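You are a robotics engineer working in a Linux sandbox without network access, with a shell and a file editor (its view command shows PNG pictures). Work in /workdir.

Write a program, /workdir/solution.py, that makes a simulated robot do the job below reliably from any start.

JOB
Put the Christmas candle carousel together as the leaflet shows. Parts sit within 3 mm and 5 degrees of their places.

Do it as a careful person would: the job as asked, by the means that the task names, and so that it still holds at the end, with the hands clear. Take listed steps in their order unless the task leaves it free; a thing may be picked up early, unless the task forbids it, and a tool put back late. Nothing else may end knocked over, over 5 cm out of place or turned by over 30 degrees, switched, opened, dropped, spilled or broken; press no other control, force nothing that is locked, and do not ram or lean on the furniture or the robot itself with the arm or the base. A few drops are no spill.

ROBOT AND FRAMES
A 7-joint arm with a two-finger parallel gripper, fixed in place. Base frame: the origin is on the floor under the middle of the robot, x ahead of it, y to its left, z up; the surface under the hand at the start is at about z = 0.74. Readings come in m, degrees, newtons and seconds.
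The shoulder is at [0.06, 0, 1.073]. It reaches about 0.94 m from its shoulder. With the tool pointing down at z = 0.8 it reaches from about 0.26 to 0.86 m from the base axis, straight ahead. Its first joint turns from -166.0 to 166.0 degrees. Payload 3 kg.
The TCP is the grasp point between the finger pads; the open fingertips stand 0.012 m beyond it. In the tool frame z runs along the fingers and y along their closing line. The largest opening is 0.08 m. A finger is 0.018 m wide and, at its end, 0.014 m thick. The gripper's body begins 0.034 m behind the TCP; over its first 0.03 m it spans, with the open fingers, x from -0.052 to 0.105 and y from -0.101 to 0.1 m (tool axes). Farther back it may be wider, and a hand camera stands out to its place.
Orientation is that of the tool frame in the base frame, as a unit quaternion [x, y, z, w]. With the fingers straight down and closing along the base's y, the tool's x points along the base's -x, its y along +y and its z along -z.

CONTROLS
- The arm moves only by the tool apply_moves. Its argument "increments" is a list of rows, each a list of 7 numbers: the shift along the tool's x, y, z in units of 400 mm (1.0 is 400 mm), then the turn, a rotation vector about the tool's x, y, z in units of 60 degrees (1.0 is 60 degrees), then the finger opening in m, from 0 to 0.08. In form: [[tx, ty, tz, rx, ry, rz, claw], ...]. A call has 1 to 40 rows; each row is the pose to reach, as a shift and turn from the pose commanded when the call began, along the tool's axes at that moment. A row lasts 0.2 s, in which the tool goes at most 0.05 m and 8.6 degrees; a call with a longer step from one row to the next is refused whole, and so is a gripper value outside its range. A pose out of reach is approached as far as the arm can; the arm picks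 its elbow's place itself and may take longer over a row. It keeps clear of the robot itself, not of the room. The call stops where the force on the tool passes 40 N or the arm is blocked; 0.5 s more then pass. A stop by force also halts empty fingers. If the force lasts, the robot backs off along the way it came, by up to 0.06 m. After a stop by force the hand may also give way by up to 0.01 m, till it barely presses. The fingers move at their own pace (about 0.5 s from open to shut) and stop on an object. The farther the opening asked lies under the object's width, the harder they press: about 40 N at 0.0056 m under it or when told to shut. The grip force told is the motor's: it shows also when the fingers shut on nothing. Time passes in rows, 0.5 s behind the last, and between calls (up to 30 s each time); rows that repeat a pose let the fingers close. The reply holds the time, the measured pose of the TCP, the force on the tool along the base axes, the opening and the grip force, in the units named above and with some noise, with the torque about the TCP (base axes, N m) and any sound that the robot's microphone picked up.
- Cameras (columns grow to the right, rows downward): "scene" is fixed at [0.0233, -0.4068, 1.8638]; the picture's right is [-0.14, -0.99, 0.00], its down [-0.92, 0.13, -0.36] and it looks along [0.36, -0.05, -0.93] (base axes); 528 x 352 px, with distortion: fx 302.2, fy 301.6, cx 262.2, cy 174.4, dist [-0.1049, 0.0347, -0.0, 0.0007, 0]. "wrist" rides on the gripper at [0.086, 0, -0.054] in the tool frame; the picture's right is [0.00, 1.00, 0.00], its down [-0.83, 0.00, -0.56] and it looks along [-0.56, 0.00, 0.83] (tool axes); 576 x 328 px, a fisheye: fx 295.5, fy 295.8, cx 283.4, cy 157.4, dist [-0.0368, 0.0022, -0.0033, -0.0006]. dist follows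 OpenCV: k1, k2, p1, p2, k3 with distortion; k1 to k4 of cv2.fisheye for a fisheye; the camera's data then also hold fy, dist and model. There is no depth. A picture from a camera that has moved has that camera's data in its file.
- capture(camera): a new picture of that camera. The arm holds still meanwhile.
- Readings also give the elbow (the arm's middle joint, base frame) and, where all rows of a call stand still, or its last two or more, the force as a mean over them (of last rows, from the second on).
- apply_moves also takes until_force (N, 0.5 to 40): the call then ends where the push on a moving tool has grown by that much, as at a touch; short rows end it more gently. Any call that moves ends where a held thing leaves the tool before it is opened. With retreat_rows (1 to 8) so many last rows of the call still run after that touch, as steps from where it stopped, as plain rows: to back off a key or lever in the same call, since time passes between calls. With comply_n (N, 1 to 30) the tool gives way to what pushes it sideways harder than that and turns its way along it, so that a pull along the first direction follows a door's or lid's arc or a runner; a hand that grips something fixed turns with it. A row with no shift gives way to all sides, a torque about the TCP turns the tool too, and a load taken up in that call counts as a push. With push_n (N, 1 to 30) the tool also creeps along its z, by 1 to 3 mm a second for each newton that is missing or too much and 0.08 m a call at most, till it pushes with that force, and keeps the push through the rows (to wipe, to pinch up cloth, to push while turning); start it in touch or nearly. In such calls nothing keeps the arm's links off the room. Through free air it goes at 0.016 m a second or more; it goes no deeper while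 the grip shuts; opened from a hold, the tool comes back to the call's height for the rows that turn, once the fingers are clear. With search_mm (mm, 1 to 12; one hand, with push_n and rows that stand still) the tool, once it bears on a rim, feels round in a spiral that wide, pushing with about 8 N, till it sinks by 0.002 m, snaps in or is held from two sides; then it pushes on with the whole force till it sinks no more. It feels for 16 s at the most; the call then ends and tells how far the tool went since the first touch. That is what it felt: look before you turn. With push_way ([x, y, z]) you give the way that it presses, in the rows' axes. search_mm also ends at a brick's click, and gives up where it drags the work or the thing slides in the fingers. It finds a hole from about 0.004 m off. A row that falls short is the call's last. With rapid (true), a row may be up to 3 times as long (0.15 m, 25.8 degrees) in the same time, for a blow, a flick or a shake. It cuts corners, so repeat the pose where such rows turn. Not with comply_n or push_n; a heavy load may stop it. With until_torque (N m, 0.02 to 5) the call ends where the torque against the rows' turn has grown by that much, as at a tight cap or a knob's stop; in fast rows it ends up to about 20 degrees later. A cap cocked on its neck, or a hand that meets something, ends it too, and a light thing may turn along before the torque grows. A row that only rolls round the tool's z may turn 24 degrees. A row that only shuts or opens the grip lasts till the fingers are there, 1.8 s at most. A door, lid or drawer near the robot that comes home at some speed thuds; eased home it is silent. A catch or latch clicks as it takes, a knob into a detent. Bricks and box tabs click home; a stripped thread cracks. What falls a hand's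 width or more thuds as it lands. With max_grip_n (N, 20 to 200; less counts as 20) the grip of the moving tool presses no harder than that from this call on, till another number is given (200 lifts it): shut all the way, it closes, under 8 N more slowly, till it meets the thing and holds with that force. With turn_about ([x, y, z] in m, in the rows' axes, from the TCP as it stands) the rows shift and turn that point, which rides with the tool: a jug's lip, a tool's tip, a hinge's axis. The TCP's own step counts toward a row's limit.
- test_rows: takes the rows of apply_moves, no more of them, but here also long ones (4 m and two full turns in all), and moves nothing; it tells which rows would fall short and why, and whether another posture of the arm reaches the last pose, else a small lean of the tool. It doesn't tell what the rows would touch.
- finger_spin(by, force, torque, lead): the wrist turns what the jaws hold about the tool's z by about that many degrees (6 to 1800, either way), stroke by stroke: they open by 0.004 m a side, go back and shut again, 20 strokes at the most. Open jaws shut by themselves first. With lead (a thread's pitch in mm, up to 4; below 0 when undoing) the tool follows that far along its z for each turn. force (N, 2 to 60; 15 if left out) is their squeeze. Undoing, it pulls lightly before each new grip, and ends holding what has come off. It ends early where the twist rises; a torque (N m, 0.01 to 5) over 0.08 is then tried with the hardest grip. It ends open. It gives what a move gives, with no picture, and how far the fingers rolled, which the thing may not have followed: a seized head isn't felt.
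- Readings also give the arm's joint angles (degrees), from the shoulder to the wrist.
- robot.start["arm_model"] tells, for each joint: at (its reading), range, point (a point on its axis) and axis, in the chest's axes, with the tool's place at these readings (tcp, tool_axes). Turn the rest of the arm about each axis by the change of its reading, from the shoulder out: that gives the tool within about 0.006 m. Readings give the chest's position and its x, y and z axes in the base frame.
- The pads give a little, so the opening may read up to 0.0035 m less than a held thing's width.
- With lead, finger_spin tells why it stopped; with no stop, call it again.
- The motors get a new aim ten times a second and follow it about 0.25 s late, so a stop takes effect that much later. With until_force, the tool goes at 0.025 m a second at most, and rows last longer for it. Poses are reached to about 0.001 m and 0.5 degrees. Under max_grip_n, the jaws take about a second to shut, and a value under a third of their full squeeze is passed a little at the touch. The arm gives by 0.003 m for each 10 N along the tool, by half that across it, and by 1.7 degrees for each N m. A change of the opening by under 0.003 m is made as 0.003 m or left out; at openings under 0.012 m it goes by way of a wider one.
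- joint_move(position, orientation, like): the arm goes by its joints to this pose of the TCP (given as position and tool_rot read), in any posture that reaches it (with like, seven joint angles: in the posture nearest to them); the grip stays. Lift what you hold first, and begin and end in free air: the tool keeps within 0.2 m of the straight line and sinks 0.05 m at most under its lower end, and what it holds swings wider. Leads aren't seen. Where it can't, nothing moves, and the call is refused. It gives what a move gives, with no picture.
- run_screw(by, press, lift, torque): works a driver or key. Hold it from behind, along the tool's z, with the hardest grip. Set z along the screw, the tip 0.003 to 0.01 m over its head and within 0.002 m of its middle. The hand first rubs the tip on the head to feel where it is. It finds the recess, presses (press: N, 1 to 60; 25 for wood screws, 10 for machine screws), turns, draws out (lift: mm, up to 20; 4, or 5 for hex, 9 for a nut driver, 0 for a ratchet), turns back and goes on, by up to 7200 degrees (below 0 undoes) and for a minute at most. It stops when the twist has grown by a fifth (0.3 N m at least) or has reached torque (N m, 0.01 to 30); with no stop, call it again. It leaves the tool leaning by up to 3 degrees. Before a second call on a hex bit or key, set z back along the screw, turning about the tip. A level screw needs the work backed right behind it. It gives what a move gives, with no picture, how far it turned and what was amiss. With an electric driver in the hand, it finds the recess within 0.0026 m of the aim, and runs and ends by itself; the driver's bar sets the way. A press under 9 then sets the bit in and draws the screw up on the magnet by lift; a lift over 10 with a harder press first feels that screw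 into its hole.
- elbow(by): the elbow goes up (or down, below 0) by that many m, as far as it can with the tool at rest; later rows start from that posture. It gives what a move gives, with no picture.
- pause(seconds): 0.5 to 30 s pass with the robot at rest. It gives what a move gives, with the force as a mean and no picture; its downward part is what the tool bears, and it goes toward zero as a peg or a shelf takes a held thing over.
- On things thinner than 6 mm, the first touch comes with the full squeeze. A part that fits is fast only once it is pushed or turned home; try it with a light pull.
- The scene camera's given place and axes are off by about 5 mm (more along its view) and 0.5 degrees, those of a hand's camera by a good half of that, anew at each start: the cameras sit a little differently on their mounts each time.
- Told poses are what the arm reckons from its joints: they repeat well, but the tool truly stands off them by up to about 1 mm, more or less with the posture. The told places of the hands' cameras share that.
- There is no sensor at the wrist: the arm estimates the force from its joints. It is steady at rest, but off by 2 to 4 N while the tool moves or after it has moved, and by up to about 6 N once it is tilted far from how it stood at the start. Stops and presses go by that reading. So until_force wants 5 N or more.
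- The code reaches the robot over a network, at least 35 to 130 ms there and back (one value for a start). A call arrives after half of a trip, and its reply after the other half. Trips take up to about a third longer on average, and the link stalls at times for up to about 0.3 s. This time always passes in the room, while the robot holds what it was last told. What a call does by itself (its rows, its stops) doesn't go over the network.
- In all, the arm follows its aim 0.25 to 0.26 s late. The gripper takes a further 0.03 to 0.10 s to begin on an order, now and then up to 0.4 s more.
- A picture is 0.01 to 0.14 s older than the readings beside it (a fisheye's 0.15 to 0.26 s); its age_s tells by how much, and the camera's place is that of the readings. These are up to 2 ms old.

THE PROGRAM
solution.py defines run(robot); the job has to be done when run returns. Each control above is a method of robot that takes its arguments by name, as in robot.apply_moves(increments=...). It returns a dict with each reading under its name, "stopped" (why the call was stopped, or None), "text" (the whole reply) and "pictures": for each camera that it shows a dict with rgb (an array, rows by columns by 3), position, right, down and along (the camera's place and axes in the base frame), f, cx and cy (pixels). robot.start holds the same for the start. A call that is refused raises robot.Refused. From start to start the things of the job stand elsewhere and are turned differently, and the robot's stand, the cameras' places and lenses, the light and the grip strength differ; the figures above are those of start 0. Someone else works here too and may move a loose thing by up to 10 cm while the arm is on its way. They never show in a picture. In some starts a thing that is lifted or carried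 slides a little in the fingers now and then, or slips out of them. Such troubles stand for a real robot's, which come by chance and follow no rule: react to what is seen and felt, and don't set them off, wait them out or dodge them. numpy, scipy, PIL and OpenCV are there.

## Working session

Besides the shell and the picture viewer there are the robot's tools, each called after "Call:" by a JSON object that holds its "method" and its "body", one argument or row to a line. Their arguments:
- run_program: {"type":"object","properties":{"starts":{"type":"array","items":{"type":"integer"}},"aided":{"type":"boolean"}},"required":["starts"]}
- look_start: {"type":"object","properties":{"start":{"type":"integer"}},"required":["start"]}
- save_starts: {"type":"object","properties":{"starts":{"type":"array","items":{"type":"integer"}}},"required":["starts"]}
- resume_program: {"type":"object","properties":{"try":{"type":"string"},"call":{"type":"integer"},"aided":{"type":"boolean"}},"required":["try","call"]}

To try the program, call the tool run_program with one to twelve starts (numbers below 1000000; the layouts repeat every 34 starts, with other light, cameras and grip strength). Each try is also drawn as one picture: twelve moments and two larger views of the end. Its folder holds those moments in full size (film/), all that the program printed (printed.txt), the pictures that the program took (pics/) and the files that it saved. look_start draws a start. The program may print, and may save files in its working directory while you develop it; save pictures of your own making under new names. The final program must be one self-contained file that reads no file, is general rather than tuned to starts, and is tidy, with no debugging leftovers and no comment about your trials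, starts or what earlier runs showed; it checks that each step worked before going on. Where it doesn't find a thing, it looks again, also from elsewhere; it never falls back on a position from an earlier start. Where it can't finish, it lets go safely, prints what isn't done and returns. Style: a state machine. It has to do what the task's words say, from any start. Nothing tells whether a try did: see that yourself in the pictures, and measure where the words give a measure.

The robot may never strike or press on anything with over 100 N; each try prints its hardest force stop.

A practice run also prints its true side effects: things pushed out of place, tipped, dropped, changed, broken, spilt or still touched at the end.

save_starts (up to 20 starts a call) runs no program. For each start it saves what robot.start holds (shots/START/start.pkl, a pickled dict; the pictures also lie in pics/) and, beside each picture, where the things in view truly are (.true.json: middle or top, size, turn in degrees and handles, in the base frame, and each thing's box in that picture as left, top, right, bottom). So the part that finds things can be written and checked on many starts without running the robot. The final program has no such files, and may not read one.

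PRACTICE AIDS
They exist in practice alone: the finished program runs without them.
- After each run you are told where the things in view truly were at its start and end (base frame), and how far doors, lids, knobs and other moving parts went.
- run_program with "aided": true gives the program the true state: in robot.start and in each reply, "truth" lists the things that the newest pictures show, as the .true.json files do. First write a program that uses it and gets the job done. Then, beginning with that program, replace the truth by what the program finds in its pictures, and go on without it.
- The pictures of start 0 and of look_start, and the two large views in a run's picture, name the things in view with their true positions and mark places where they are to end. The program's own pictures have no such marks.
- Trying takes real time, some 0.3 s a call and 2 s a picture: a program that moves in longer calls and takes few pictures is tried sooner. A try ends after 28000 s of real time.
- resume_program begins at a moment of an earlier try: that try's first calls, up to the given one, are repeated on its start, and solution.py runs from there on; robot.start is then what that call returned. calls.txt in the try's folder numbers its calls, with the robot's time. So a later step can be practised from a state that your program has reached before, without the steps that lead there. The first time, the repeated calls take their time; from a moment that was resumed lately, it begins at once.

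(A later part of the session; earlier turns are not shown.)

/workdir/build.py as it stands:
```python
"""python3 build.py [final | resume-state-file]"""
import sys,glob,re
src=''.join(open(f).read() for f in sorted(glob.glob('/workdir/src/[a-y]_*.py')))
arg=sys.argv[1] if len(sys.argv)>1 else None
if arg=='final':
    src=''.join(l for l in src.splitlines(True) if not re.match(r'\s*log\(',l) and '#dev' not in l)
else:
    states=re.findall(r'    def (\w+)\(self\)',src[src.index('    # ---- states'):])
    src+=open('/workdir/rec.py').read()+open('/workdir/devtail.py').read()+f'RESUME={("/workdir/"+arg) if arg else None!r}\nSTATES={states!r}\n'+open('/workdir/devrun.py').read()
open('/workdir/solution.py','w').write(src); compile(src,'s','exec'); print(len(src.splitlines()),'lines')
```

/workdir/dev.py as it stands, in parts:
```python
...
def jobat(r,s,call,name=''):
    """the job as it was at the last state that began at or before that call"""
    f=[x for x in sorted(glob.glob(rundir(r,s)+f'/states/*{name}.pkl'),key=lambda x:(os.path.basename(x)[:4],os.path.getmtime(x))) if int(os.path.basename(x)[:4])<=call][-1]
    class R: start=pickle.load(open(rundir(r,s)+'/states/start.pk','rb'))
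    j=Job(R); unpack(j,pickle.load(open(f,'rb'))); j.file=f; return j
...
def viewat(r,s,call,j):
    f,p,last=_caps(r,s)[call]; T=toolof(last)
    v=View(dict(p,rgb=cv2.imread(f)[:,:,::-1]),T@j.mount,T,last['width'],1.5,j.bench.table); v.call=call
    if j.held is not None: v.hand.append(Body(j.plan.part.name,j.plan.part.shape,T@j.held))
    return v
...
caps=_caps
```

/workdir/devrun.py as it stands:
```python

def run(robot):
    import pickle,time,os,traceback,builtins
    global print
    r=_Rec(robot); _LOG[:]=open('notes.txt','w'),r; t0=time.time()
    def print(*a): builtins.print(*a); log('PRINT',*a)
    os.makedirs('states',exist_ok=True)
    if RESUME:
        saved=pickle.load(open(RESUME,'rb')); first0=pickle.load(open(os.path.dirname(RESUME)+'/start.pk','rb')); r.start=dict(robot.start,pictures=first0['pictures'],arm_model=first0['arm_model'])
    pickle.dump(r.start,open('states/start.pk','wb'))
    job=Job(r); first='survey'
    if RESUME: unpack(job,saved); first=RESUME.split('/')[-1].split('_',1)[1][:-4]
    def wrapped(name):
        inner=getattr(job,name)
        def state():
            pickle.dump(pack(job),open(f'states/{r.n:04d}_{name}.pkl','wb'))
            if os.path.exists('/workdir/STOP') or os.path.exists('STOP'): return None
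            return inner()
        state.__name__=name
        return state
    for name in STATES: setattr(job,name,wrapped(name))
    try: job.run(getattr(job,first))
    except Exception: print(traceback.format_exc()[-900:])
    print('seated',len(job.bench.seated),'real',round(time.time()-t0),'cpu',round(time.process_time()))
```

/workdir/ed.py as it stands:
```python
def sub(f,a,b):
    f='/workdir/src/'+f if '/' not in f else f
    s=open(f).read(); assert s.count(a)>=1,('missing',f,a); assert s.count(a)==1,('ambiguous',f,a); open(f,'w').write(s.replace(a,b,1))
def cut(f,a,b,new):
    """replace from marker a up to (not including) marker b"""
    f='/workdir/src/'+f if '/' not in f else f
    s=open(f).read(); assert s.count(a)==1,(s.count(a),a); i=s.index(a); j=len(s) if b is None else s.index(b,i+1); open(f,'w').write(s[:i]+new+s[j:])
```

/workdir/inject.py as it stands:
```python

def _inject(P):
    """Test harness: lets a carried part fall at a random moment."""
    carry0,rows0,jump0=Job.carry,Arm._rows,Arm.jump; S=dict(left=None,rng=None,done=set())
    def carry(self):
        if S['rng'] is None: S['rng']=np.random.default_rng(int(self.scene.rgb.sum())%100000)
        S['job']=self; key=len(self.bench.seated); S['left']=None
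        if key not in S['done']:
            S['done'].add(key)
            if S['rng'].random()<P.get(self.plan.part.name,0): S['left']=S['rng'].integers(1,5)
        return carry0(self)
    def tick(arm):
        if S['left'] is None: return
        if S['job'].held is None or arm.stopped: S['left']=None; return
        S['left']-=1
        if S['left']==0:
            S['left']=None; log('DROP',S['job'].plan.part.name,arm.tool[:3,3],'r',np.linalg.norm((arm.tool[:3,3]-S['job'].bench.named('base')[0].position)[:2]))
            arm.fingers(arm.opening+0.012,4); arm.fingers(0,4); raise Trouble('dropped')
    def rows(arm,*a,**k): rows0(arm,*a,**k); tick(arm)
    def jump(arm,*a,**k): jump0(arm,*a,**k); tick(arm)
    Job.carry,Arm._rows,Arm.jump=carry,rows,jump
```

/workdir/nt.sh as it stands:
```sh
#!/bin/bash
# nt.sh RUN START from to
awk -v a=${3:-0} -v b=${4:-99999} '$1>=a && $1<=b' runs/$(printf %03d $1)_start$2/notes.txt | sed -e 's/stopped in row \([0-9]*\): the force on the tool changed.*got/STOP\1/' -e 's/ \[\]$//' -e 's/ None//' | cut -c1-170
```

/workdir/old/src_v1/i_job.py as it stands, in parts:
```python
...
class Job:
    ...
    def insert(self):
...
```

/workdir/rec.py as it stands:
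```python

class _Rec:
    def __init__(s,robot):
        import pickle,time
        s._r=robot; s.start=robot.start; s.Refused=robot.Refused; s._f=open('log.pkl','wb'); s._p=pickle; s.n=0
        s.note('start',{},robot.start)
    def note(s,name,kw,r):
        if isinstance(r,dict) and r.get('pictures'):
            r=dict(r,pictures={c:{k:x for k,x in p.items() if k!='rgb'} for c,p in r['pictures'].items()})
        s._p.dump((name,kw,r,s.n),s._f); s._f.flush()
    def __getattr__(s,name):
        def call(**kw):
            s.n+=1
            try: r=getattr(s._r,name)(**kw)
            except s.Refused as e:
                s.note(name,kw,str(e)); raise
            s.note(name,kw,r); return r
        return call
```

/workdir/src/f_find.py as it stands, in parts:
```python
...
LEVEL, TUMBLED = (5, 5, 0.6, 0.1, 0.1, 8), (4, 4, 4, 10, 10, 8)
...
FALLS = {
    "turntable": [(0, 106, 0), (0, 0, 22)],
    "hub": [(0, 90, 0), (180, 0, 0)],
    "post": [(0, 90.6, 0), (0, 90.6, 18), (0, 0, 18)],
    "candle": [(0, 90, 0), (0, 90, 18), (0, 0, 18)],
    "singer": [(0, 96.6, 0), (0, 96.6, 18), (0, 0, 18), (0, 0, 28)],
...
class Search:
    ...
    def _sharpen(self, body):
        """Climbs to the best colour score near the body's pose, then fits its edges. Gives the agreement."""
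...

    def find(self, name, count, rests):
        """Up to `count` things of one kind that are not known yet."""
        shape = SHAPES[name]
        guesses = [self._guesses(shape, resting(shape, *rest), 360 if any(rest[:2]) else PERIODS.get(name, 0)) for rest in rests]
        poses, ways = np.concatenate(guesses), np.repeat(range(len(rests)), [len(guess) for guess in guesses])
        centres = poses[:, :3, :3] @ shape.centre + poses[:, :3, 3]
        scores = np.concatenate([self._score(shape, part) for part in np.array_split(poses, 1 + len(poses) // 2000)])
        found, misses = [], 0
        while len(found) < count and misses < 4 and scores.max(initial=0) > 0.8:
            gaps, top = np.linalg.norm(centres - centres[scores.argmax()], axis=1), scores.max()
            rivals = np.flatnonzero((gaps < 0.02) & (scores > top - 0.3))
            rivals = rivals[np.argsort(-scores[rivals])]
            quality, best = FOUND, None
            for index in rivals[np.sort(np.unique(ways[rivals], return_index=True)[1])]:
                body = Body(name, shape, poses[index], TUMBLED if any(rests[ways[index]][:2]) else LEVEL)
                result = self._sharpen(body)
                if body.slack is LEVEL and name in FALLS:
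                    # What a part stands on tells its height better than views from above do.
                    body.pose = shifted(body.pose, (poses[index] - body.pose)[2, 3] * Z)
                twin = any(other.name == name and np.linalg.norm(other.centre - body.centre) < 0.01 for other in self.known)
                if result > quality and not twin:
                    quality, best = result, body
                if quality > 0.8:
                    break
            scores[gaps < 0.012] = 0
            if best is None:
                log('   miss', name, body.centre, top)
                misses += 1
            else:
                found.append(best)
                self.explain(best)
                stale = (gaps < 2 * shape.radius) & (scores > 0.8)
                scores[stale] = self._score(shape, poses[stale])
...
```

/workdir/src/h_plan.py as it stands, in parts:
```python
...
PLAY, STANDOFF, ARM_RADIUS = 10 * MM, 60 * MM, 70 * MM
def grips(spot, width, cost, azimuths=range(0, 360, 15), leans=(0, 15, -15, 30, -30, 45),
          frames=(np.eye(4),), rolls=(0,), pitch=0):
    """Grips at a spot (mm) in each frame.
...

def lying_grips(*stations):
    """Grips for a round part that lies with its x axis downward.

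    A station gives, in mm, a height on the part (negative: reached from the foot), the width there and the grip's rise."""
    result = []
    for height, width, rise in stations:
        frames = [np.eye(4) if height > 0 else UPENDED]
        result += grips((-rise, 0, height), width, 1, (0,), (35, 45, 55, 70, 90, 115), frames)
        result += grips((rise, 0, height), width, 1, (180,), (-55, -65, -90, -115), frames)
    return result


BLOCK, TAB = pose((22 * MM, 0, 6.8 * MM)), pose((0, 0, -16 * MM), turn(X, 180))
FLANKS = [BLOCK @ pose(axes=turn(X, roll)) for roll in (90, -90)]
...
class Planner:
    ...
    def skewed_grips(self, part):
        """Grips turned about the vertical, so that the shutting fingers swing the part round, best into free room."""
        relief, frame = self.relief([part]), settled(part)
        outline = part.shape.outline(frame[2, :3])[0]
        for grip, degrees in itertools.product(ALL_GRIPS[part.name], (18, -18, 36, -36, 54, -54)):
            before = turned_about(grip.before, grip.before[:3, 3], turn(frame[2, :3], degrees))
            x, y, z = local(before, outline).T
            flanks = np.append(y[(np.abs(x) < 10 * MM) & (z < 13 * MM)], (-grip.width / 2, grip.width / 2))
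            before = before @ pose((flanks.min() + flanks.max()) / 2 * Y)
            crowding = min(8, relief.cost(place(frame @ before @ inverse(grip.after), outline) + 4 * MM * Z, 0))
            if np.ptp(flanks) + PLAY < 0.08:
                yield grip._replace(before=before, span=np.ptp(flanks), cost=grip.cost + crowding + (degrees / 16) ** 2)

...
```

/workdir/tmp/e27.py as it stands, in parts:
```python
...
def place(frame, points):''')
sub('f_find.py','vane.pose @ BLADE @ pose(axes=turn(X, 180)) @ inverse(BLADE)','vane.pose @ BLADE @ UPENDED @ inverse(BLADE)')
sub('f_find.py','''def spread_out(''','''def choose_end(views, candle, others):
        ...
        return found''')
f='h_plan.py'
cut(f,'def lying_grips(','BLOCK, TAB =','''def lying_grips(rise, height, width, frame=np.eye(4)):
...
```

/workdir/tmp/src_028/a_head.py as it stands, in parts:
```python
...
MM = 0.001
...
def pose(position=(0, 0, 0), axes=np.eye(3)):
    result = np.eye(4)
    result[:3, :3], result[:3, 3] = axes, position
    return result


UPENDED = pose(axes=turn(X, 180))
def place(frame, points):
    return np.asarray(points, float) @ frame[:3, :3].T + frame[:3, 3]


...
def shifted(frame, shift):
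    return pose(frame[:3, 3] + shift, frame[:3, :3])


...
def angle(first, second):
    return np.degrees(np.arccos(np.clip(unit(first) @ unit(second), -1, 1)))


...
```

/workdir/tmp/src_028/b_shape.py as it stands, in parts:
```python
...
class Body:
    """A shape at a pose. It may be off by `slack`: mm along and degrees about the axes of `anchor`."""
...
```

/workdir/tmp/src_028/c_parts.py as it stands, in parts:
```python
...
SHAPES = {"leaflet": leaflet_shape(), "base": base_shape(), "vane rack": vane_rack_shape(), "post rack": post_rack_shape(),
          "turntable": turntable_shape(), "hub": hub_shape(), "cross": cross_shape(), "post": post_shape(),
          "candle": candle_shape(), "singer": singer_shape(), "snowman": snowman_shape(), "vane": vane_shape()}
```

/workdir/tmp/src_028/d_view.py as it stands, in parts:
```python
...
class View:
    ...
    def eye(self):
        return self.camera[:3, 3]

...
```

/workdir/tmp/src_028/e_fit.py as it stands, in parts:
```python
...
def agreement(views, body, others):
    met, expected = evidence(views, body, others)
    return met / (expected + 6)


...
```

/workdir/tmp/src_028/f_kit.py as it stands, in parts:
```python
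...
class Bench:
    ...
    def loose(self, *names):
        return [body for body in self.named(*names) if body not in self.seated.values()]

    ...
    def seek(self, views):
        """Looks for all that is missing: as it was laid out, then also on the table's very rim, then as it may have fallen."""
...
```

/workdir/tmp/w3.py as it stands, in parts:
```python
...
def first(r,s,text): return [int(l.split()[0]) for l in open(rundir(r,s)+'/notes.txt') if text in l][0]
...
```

Call:
{"method": "run_program", "body": {
  "starts": [2,9],
  "aided": true
}}

```text
start 2: the program ran to its end; ended at 623 s after 342 calls; force stops 0; side effects: none; picture: runs/029_start2/film.png
truly, at the start (base frame, m): carousel base middle [0.38, 0.381, 0.777], turned -47.0 degrees; carousel turntable middle [0.674, 0.265, 0.814], turned 132.0 degrees; snowman figure middle [0.314, 0.239, 0.766], turned -88.0 degrees; carol singer figure middle [0.489, 0.047, 0.769], turned -159.0 degrees; carol singer figure middle [0.645, 0.119, 0.769], turned 148.0 degrees; carousel post middle [0.496, 0.28, 0.805], turned -35.0 degrees; small candle middle [0.463, 0.235, 0.782], turned -35.0 degrees; carousel post middle [0.537, 0.252, 0.805], turned -35.0 degrees; small candle middle [0.504, 0.206, 0.782], turned -35.0 degrees; carousel post middle [0.577, 0.223, 0.805], turned -35.0 degrees; small candle middle [0.545, 0.177, 0.782], turned -35.0 degrees; carousel post middle [0.618, 0.194, 0.805], turned -35.0 degrees; small candle middle [0.586, 0.148, 0.782], turned -35.0 degrees; carousel cross middle [0.162, 0.452, 0.745], turned 148.0 degrees; fan hub middle [0.383, 0.621, 0.751], turned -97.0 degrees; fan vane middle [0.118, 0.713, 0.758], turned 156.0 degrees
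truly, at the end (base frame, m): carousel base middle [0.38, 0.381, 0.777], turned -47.0 degrees; carousel turntable middle [0.674, 0.265, 0.814], turned 132.0 degrees; snowman figure middle [0.632, -0.033, 0.766], turned -78.0 degrees; carol singer figure middle [0.489, 0.047, 0.769], turned -159.0 degrees; carol singer figure middle [0.645, 0.119, 0.769], turned 148.0 degrees; carousel post middle [0.496, 0.28, 0.805], turned -35.0 degrees; small candle middle [0.573, 0.027, 0.776], turned 140.0 degrees; carousel post middle [0.537, 0.252, 0.805], turned -35.0 degrees; small candle middle [0.504, 0.206, 0.782], turned -35.0 degrees; carousel post middle [0.577, 0.223, 0.805], turned -35.0 degrees; small candle middle [0.545, 0.177, 0.782], turned -35.0 degrees; carousel post middle [0.618, 0.194, 0.805], turned -35.0 degrees; small candle middle [0.586, 0.148, 0.782], turned -35.0 degrees; carousel cross middle [0.162, 0.452, 0.745], turned 148.0 degrees; fan hub middle [0.383, 0.621, 0.751], turned -97.0 degrees; fan vane middle [0.118, 0.713, 0.758], turned 156.0 degrees
pick: the fingers missed the snowman
pick: the fingers missed the vane
Not done: 1 x turntable on the base
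Not done: 3 x singer or snowman on the turntable
Not done: 4 x post on the base
Not done: 1 x cross on the base
Not done: 4 x candle on the base
Not done: 1 x hub on the turntable
Not done: 6 x vane on the hub
seated 0 real 637 cpu 85

start 9: the program ran to its end; ended at 581 s after 345 calls; force stops 0; side effects: none; picture: runs/029_start9/film.png
truly, at the start (base frame, m): carousel base middle [0.324, -0.463, 0.777], turned -54.0 degrees; carousel turntable middle [0.117, -0.346, 0.814], turned 64.0 degrees; snowman figure middle [0.041, -0.51, 0.766], turned -23.0 degrees; carol singer figure middle [0.225, -0.631, 0.769], turned 177.0 degrees; carol singer figure middle [0.185, -0.676, 0.769], turned 169.0 degrees; carousel post middle [0.164, -0.585, 0.805], turned -142.0 degrees; small candle middle [0.13, -0.541, 0.782], turned -142.0 degrees; carousel post middle [0.124, -0.616, 0.805], turned -142.0 degrees; small candle middle [0.09, -0.572, 0.782], turned -142.0 degrees; carousel post middle [0.085, -0.646, 0.805], turned -142.0 degrees; small candle middle [0.051, -0.602, 0.782], turned -142.0 degrees; carousel post middle [0.045, -0.677, 0.805], turned -142.0 degrees; small candle middle [0.011, -0.633, 0.782], turned -142.0 degrees; carousel cross middle [0.413, -0.056, 0.745], turned 43.0 degrees; fan hub middle [0.332, -0.125, 0.751], turned -29.0 degrees; fan vane middle [0.573, 0.01, 0.747], turned 106.0 degrees
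truly, at the end (base frame, m): carousel base middle [0.324, -0.463, 0.777], turned -54.0 degrees; carousel turntable middle [0.117, -0.346, 0.814], turned 64.0 degrees; snowman figure middle [0.02, -0.471, 0.766], turned 75.0 degrees; carol singer figure middle [0.225, -0.631, 0.769], turned 177.0 degrees; carol singer figure middle [0.185, -0.676, 0.769], turned 169.0 degrees; carousel post middle [0.164, -0.585, 0.805], turned -142.0 degrees; small candle middle [0.13, -0.541, 0.782], turned -142.0 degrees; carousel post middle [0.124, -0.616, 0.805], turned -142.0 degrees; small candle middle [0.09, -0.572, 0.782], turned -142.0 degrees; carousel post middle [0.085, -0.646, 0.805], turned -142.0 degrees; small candle middle [0.051, -0.602, 0.782], turned -142.0 degrees; carousel post middle [-0.138, -0.651, 0.8], turned -106.0 degrees; small candle middle [-0.059, -0.53, 0.777], turned -112.0 degrees; carousel cross middle [0.413, -0.056, 0.745], turned 43.0 degrees; fan hub middle [0.332, -0.125, 0.751], turned -29.0 degrees; fan vane middle [0.573, 0.01, 0.747], turned 106.0 degrees
pick: the fingers missed the vane
Not done: 1 x turntable on the base
Not done: 3 x singer or snowman on the turntable
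Not done: 4 x post on the base
Not done: 1 x cross on the base
Not done: 4 x candle on the base
Not done: 1 x hub on the turntable
Not done: 6 x vane on the hub
seated 0 real 610 cpu 76
```

```bash
cd /workdir && for s in 2 9; do echo == $s; ./nt.sh 29 $s | grep "TEST\|grasp\|PRINT [a-z]\|found\|hold\|HEARD" | sed -e 's/array//g' | awk '/grasp/{print $1,$2,$3;next} /hold/{print $1,$2,$3,$4,$5,$6,$7,$8,$9,$10,$11,$12;next} {print}' | cut -c1-110 | grep -v "TEST.* inf "; done
```

```text
== 2
28 TEST snowman lay [0.313 0.239 0.767] [-0.00 0.00 8.00] 17.80 17.60
38 grasp 18.50
41 hold [0.97 0.54 -0.34] [0.12 0.01 0.26] [0.60 0.81 0.00 0.00
47 hold [-1.10 -0.36 0.14] [0.11 -0.00 -0.37] [0.35 0.38 0.42 0.44
58 found [(([ 0.64107239, -0.02888212,  0.75181891]), ([127.,  74., 118.]))]
58 TEST snowman 54 [0.641 -0.029 0.752] [127.00 74.00 118.00] 0.70 48.23
68 grasp 0.00
68 PRINT pick: the fingers missed the snowman
79 TEST snowman 36 [0.637 -0.013 0.753] [-154.00 64.00 156.00] 22.06 29.91
84 TEST snowman 54 [0.637 -0.012 0.751] [-135.00 77.00 168.00] 11.58 47.27
96 grasp 15.70
99 hold [-2.86 -0.38 -1.55] [-0.12 1.12 3.25] [0.20 0.44 0.63 0.82
105 hold [0.21 0.32 0.26] [1.21 -0.00 -1.50] [0.32 0.57 0.57 0.57
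116 found [(([ 0.63182613, -0.03373009,  0.76649996]), ([ -0.,  -0., -14.]))]
116 TEST candle lay [0.463 0.234 0.782] [-0.00 0.00 -3.00] 6.00 13.60
132 grasp 12.90
135 hold [0.93 -0.08 -1.21] [0.51 0.00 -0.31] [0.48 0.79 0.79 0.00
145 hold [0.00 0.00 0.00] [0.00 0.00 -0.00] [0.88 0.00 0.00 0.00
157 found [(([0.57296524, 0.02434832, 0.74831828]), ([-95.,  82., 144.]))]
157 TEST candle 54 [0.573 0.024 0.748] [-95.00 82.00 144.00] 8.22 36.59
167 grasp 12.90
170 hold [2.04 -0.15 1.00] [0.77 0.01 -0.85] [0.20 0.68 0.68 0.78
176 hold [4.95 -0.08 4.72] [-0.19 -0.00 0.01] [0.61 0.67 0.87 0.00
187 found [(([0.57221221, 0.02608845, 0.77599998]), ([-0., -0., -8.]))]
187 TEST vane lay [0.233 0.611 0.763] [3.00 3.00 45.00] 2.63 39.90
198 grasp 40.60
201 hold [0.28 1.05 0.54] [2.33 -0.19 -2.02] [0.25 0.71 0.71 0.71
207 hold [0.67 -0.59 -0.32] [-0.33 -0.54 -0.46] [0.80 0.85 0.00 0.00
210 HEARD ['heard: thud']
219 found [(([-0.0811433 ,  0.67752847,  0.75448683]), ([ 173.,   -1., -143.]))]
219 TEST vane draw [-0.081 0.678 0.754] [173.00 -1.00 -143.00] 3.07 30.50
239 found [(([-0.09548084,  0.66089042,  0.75450191]), ([ 172.,   -1., -148.]))]
239 TEST vane 54 [-0.095 0.661 0.755] [172.00 -1.00 -148.00] 20.74 11.02
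249 grasp 4.60
249 PRINT pick: the fingers missed the vane
259 TEST vane lay [0.271 0.573 0.763] [3.00 3.00 45.00] 2.05 39.90
269 grasp 40.60
272 hold [0.16 0.68 0.56] [2.05 -0.42 -2.33] [0.20 0.76 0.77 0.00
279 hold [0.59 0.13 -0.12] [0.25 -0.45 -0.04] [0.78 0.84 0.00 0.00
282 HEARD ['heard: thud']
291 found [(([ 0.66459473, -0.12848644,  0.75362094]), ([ 91., -11., -91.]))]
291 TEST vane draw [-0.071 0.640 0.755] [174.00 0.00 -110.00] 3.09 30.50
313 found [(([-0.07322625,  0.61743697,  0.75514498]), ([ 175.,    0., -115.]))]
313 TEST vane 36 [-0.073 0.617 0.755] [175.00 0.00 -115.00] 23.02 34.90
323 grasp 12.30
326 hold [1.09 -0.10 -0.48] [-2.63 0.55 1.17] [0.20 0.87 0.00 0.00
331 hold [-0.28 -0.04 -0.07] [-0.03 0.54 -0.16] [0.88 0.90 0.00 0.00
342 found [(([-0.06885497,  0.64661255,  0.75493108]), ([ 174.,   -0., -115.]))]
342 PRINT seated 0 real 637 cpu 85
== 9
28 TEST snowman lay [0.041 -0.510 0.767] [-0.00 0.00 -3.00] 3.31 18.00
39 grasp 15.00
42 hold [-0.59 0.20 -0.93] [-0.32 -0.00 0.22] [0.32 0.77 0.78 0.00
48 hold [0.00 0.00 0.00] [-0.00 0.00 0.00] [0.83 0.81 0.00 0.00
60 found [(([ 0.00845771, -0.47060088,  0.74885996]), ([137.,  78.,   5.]))]
60 TEST snowman 54 [0.008 -0.471 0.749] [137.00 78.00 5.00] 13.76 50.66
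70 grasp 16.10
73 hold [-3.29 0.24 3.01] [-0.45 -0.04 -0.09] [0.33 0.29 0.46 0.50
78 hold [-0.00 0.00 0.00] [-0.00 -0.00 0.00] [0.75 0.77 0.84 0.00
90 found [(([ 0.01933737, -0.47154641,  0.76649992]), ([ -0.,   0., -17.]))]
90 TEST candle lay [0.011 -0.633 0.782] [0.00 0.00 -13.00] 2.51 13.60
100 grasp 12.90
103 hold [2.06 0.32 -2.50] [0.23 0.00 -0.34] [0.66 0.75 0.77 0.00
109 hold [-0.00 -0.00 -0.00] [-0.00 -0.00 0.00] [0.90 0.00 0.00 0.00
120 found [(([-0.05642659, -0.53315583,  0.74603375]), ([ -11.,   89., -131.]))]
120 TEST candle 54 [-0.056 -0.533 0.746] [-11.00 89.00 -131.00] 4.71 36.59
130 grasp 12.60
133 hold [1.90 0.20 0.89] [-0.50 0.00 0.39] [0.29 0.68 0.68 0.78
139 hold [5.94 0.24 3.58] [0.33 0.15 -0.42] [0.62 0.70 0.88 0.00
150 found [(([-0.05987896, -0.53084423,  0.776     ]), ([  0.,  -0., -11.]))]
150 TEST post lay [0.045 -0.677 0.806] [0.00 0.00 19.00] 2.64 17.60
160 grasp 17.50
163 hold [-0.45 0.37 -0.68] [0.22 -0.00 -0.22] [0.67 0.82 0.00 0.00
169 hold [-0.07 0.04 0.17] [-0.15 -0.00 0.15] [0.73 0.88 0.00 0.00
181 found [(([-0.13928146, -0.64449162,  0.74949974]), ([-88.,  79.,  95.]))]
181 TEST post 54 [-0.139 -0.644 0.749] [-88.00 79.00 95.00] 5.38 46.78
191 grasp 16.80
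194 hold [2.77 0.27 -0.41] [-0.09 0.01 -0.36] [0.58 0.85 0.00 0.00
201 hold [-0.00 0.00 -0.00] [-0.00 -0.00 -0.00] [0.75 0.75 0.76 0.00
213 found [(([-0.13880916, -0.65093928,  0.79949988]), ([ -0.,   0., -14.]))]
213 TEST vane lay [0.583 -0.192 0.763] [3.00 3.00 -45.00] 2.49 39.90
224 grasp 40.60
227 hold [-0.23 -0.79 0.58] [-3.55 0.12 -0.81] [0.25 0.77 0.77 0.00
232 hold [-0.00 -0.00 0.00] [0.00 -0.00 -0.00] [0.37 0.38 0.37 0.39
235 HEARD ['heard: thud']
245 found [(([ 0.73829967, -0.03036806,  0.75508803]), ([172.,   1., 108.]))]
245 TEST vane 54 [0.505 -0.344 0.755] [173.00 -0.00 111.00] 16.07 12.33
256 grasp 4.60
256 PRINT pick: the fingers missed the vane
267 TEST vane lay [0.507 -0.269 0.763] [2.00 2.00 -45.00] 2.10 39.90
277 grasp 40.60
280 hold [0.13 1.57 0.22] [2.86 -0.85 -3.02] [0.20 0.80 0.00 0.00
284 hold [-0.79 0.11 0.51] [0.12 0.82 -0.32] [0.74 0.86 0.00 0.00
287 HEARD ['heard: thud']
296 found [(([ 0.62068551, -0.29587243,  0.7560283 ]), ([173.,  -0., 114.]))]
296 TEST vane draw [0.621 -0.296 0.756] [173.00 -0.00 114.00] 5.09 30.50
316 found [(([ 0.60477053, -0.27206621,  0.75522068]), ([173.,   1., 107.]))]
316 TEST vane 36 [0.605 -0.272 0.755] [173.00 1.00 107.00] 20.38 11.56
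326 grasp 10.10
329 hold [-0.00 0.00 -0.00] [-0.00 -0.00 0.00] [0.20 0.10 0.23 0.17
334 hold [-0.00 0.00 0.00] [0.00 -0.00 -0.00] [0.20 0.06 0.08 0.08
345 found [(([ 0.54641793, -0.32105871,  0.75535073]), ([171.,   0., 128.]))]
345 PRINT seated 0 real 610 cpu 76
```

```bash
cd /workdir && python3 - <<'E'
from ed import *
sub('h_plan.py','if np.ptp(flanks) + PLAY < 0.08:','if 10 * MM < grip.width and np.ptp(flanks) + PLAY < 0.08:')
cut('f_find.py','''            for index in rivals[np.sort(''','''            scores[gaps < 0.012] = 0''','''            for index in rivals[np.sort(np.unique(ways[rivals], return_index=True)[1])]:
                result, body = self._try(name, poses[index])
                twin = any(other.name == name and np.linalg.norm(other.centre - body.centre) < 0.01 for other in self.known)
                if result > quality and not twin:
                    quality, best = result, body
                if quality > 0.8:
                    break
''')
sub('f_find.py','''    def find(self, name, count, rests):''','''    def _try(self, name, guess):
        """The agreement and the body fitted from a guess: level as guessed, unless it plainly leans on something."""
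        trials = []
        if name != "vane":
            body = Body(name, SHAPES[name], guess, LEVEL)
            trials.append((self._sharpen(body), body))
            if name in FALLS:
                # What a part rests on tells its height better than views from above do.
                body.pose = shifted(body.pose, (place(guess, body.shape.centre) - body.centre) * Z)
        if name == "vane" or guess[2, 2] < 0.99:
            body = Body(name, SHAPES[name], guess, TUMBLED)
            trials.append((self._sharpen(body) - 0.1 * len(trials), body))
        return max(trials, key=lambda trial: trial[0])

    def find(self, name, count, rests):''')
E
cat > tmp/y6.py <<'E'
import sys; sys.path.insert(0,'/workdir')
from dev import *
for r,s,z,name in ((29,2,58,'snowman'),(29,2,79,'snowman'),(29,2,157,'candle'),(29,9,60,'snowman'),(29,9,120,'candle'),(29,9,181,'post'),(28,120,246,'singer')):
    j=jobat(r,s,z,'choose'); b=j.bench; p=min(b.loose(name),key=lambda p:p.pose[2,2]); b.bodies.remove(p)
    V=[viewat(r,s,c,j) for c in caps(r,s) if c<=z][-2:]; b.seek(V); q=b.bodies[-1]
    print(s,z,q.name,'old',p.centre,angle(p.pose[:3,2],Z).round(1),round(agreement(V,p,b.bodies[:-1]),2),'new',q.centre,angle(q.pose[:3,2],Z).round(1),round(agreement(V,q,b.bodies),2))
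E
python3 tmp/y6.py | grep -v miss
```

```text
2 58 snowman old [ 0.6411 -0.0289  0.7518] 99.5 0.93 new [ 0.6411 -0.0289  0.751 ] 96.9 0.92
2 79 snowman old [ 0.6373 -0.0134  0.7532] 113.1 0.7 new [ 0.6385 -0.0118  0.751 ] 96.9 0.91
2 157 candle old [0.573  0.0243 0.7483] 90.8 0.64 new [0.573  0.0244 0.7469] 89.9 0.59
9 60 snowman old [ 0.0085 -0.4706  0.7489] 98.6 0.87 new [ 0.0085 -0.4705  0.751 ] 96.8 0.84
9 120 candle old [-0.0564 -0.5332  0.746 ] 89.3 0.62 new [-0.0564 -0.5331  0.7469] 90.0 0.59
9 181 post old [-0.1393 -0.6445  0.7495] 89.6 0.82 new [-0.1395 -0.6444  0.7494] 90.6 0.83
120 246 singer old [0.5419 0.3438 0.7678] 95.5 0.63 new [0.5423 0.3438 0.7681] 96.7 0.72
```

```bash
cd /workdir && python3 - <<'E'
from ed import *
cut('h_plan.py','def lying_grips(','BLOCK, TAB =','''def lying_grips(*stations):
    """Grips for a round part that lies with its x axis downward, at some stations, the surest first.

    A station gives, in mm, a height on the part (negative: reached from the foot), the width there and the grip's rise."""
    result = []
    for rank, (height, width, rise) in enumerate(stations):
        frames = [np.eye(4) if height > 0 else UPENDED]
        result += grips((-rise, 0, height), width, 1 + 2 * rank, (0,), (35, 45, 55, 70, 90, 115), frames)
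        result += grips((rise, 0, height), width, 1 + 2 * rank, (180,), (-55, -65, -90, -115), frames)
    return result


''')
E
cat tmp/t7.py | head -50; export OMP_NUM_THREADS=1 OPENBLAS_NUM_THREADS=1; (nohup python3 tmp/t7.py $(seq 0 16) > tmp/t7a.txt 2>&1 &) ; (nohup python3 tmp/t7.py $(seq 17 33) > tmp/t7b.txt 2>&1 &); sleep 150; tail -n 3 tmp/t7a.txt tmp/t7b.txt | cut -c1-220
```

```text
import sys; sys.path.insert(0,'/workdir')
from dev import *
def world(s):
    if os.path.exists(f'tmp/w_{s}.txt'): r,st=open(f'tmp/w_{s}.txt').read().split(); return jobat(r,st,min(int(os.path.basename(f)[:4]) for f in glob.glob(rundir(r,st)+'/states/*choose.pkl')),'choose')
    class R: start=shot(s)
    j=Job(R); j.bench.bodies=[Body(n,SHAPES[n],p) for n,p in pickle.load(open(f'tmp/world11_{s}.pkl','rb'))]; j.bench.table=table_top(runviews(11,s)[1:9]); return j
def play(j,s):
    b=j.bench; tables=0
    def flat(v): f=pose(axes=turn(Z,heading(v.pose[:3,0])))@resting(v.shape,*(RESTS[v.name][0] if v.name=='vane' else (0,0,0))); v.pose=shifted(f,(v.centre-place(f,v.shape.centre))*(1,1,0))
    try:
      while True:
        nxt=j.choose()
        if nxt==j.spin:
            d=j.planner.spin_for(b.open_seats()); print('spin',d); tt=b.named('turntable')[0]; b.move(tt,turning(tt.position,d)); continue
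        if nxt==j.pull: d=j.planner.base_shift(); print('pull',d); b.move(b.named('base')[0],pose(d)); continue
        if nxt!=j.approach: print('END',s,len(b.seated)); break
        p=j.plan; pick=stand_off(p.part.pose@p.grip.before); b.bodies.remove(p.part); j.held=inverse(p.grip.after)
        st=j.planner.route((pick,p.pick_joints),(j.target(0.06),p.goal_joints),place(j.held,p.part.shape.points),TABLE+.12)
        p.part.pose=j.target()@j.held; b.bodies.append(p.part); j.held=None
        if p.seat: b.seated[p.seat]=p.part; tables=0
        else: flat(p.part); tables+=1
        if tables>3: raise Trouble('loop')
    except Trouble as e: print('END',s,'FAIL',e)
if __name__=='__main__':
    for s in map(int,sys.argv[1:]): play(world(s),s)
==> tmp/t7a.txt <==
PLAN vane [-0.055 0.655 0.747] 1.63 seat [22.00 0.00 13.80] lean -9.99 roll 19.32 [96 60 4 59 10 86 67] [43 -6 1 139 14 45 96]
PLAN vane [0.005 0.537 0.748] 2.68 seat [22.00 0.00 15.80] lean 9.99 roll 14.43 [51 28 35 142 -5 -4 -136] [49 -1 -0 134 -12 41 58]
PLAN vane [0.118 0.713 0.758] 4.85 TABLE [14.09 -5.16 17.68] lean -24.97 roll 0.00 [77 46 4 86 9 53 8] [90 18 0 135 -0 34 90]
==> tmp/t7b.txt <==
PLAN vane [0.029 0.652 0.749] 1.69 seat [22.00 0.00 15.80] lean 9.99 roll 14.43 [99 55 -2 69 -5 79 68] [44 9 2 120 12 48 -78]
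PLAN vane [0.215 0.335 0.749] 2.79 seat [22.00 0.00 13.80] lean -9.99 roll 19.32 [81 8 -6 152 -29 45 20] [38 17 1 107 7 64 40]
PLAN vane [0.208 0.835 0.749] 7.07 TABLE [13.83 -6.22 19.93] lean 62.51 roll 0.00 [75 65 8 58 13 37 -40] [90 36 -1 102 -5 80 -176]
```

```bash
cd /workdir && sleep 570; grep -h END tmp/t7a.txt tmp/t7b.txt | tr '\n' ';'
```

```text
END 0 20;END 1 20;END 2 20;END 3 20;END 4 20;END 5 20;END 6 20;END 7 20;END 8 20;END 9 20;END 10 20;END 11 20;END 12 20;END 13 20;END 17 20;END 18 20;END 19 20;END 20 20;END 21 20;END 22 20;END 23 20;END 24 20;END 25 20;END 26 20;END 27 20;
```

```bash
cd /workdir && for i in $(seq 55); do pgrep -f t7.py >/dev/null || break; sleep 10; done; grep -h END tmp/t7a.txt tmp/t7b.txt | tr '\n' ';'; echo; cat tmp/t7a.txt tmp/t7b.txt | awk '/^PLAN/ && /TABLE/{n++} /^END/{printf "%s:%d ",$2,n; n=0}'; echo; cat tmp/t7a.txt tmp/t7b.txt | awk '/^PLAN/ && $6>13' | cut -c1-120
```

```text
END 0 20;END 1 20;END 2 20;END 3 20;END 4 20;END 5 20;END 6 20;END 7 20;END 8 20;END 9 20;END 10 20;END 11 20;END 12 20;END 13 20;END 14 20;END 15 20;END 16 20;END 17 20;END 18 20;END 19 20;END 20 20;END 21 20;END 22 20;END 23 20;END 24 20;END 25 20;END 26 20;END 27 20;END 28 20;END 29 20;END 30 20;END 31 20;END 32 20;END 33 20;
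0:1 1:1 2:4 3:3 4:4 5:2 6:1 7:2 8:0 9:2 10:3 11:1 12:2 13:2 14:1 15:2 16:2 17:2 18:2 19:1 20:5 21:4 22:2 23:0 24:3 25:3 26:4 27:2 28:2 29:3 30:1 31:2 32:2 33:6 
PLAN vane [0.505 -0.344 0.754] 24.40 TABLE [0.00 0.00 -16.00] lean 19.98 roll 0.00 [-34 32 -5 110 -11 45 -50] [1 26 0 11
PLAN vane [0.176 0.672 0.753] 13.82 TABLE [0.00 0.00 -16.00] lean -19.98 roll 0.00 [63 48 14 88 26 43 -97] [67 55 10 81 
PLAN vane [0.429 0.494 0.754] 24.06 TABLE [0.00 0.00 -16.00] lean 0.00 roll 0.00 [51 39 3 98 7 47 59] [95 24 1 123 1 41 
PLAN vane [0.404 0.814 0.749] 14.09 TABLE [63.00 -4.31 12.12] lean -23.18 roll 0.00 [75 69 -13 60 -18 18 -135] [87 58 -2
```

```bash
cd /workdir && rm -rf tmp/src_030 && cp -r src tmp/src_030 && python3 build.py && cat inject.py >> solution.py && echo '_inject(dict(turntable=0.15,singer=0.3,snowman=0.3,post=0.15,cross=0.2,candle=0.25,hub=0.25,vane=0.15))' >> solution.py; df -h /workdir | tail -1
```

```text
2167 lines
/dev/vda        252G  5.9G   76G   8% /
```

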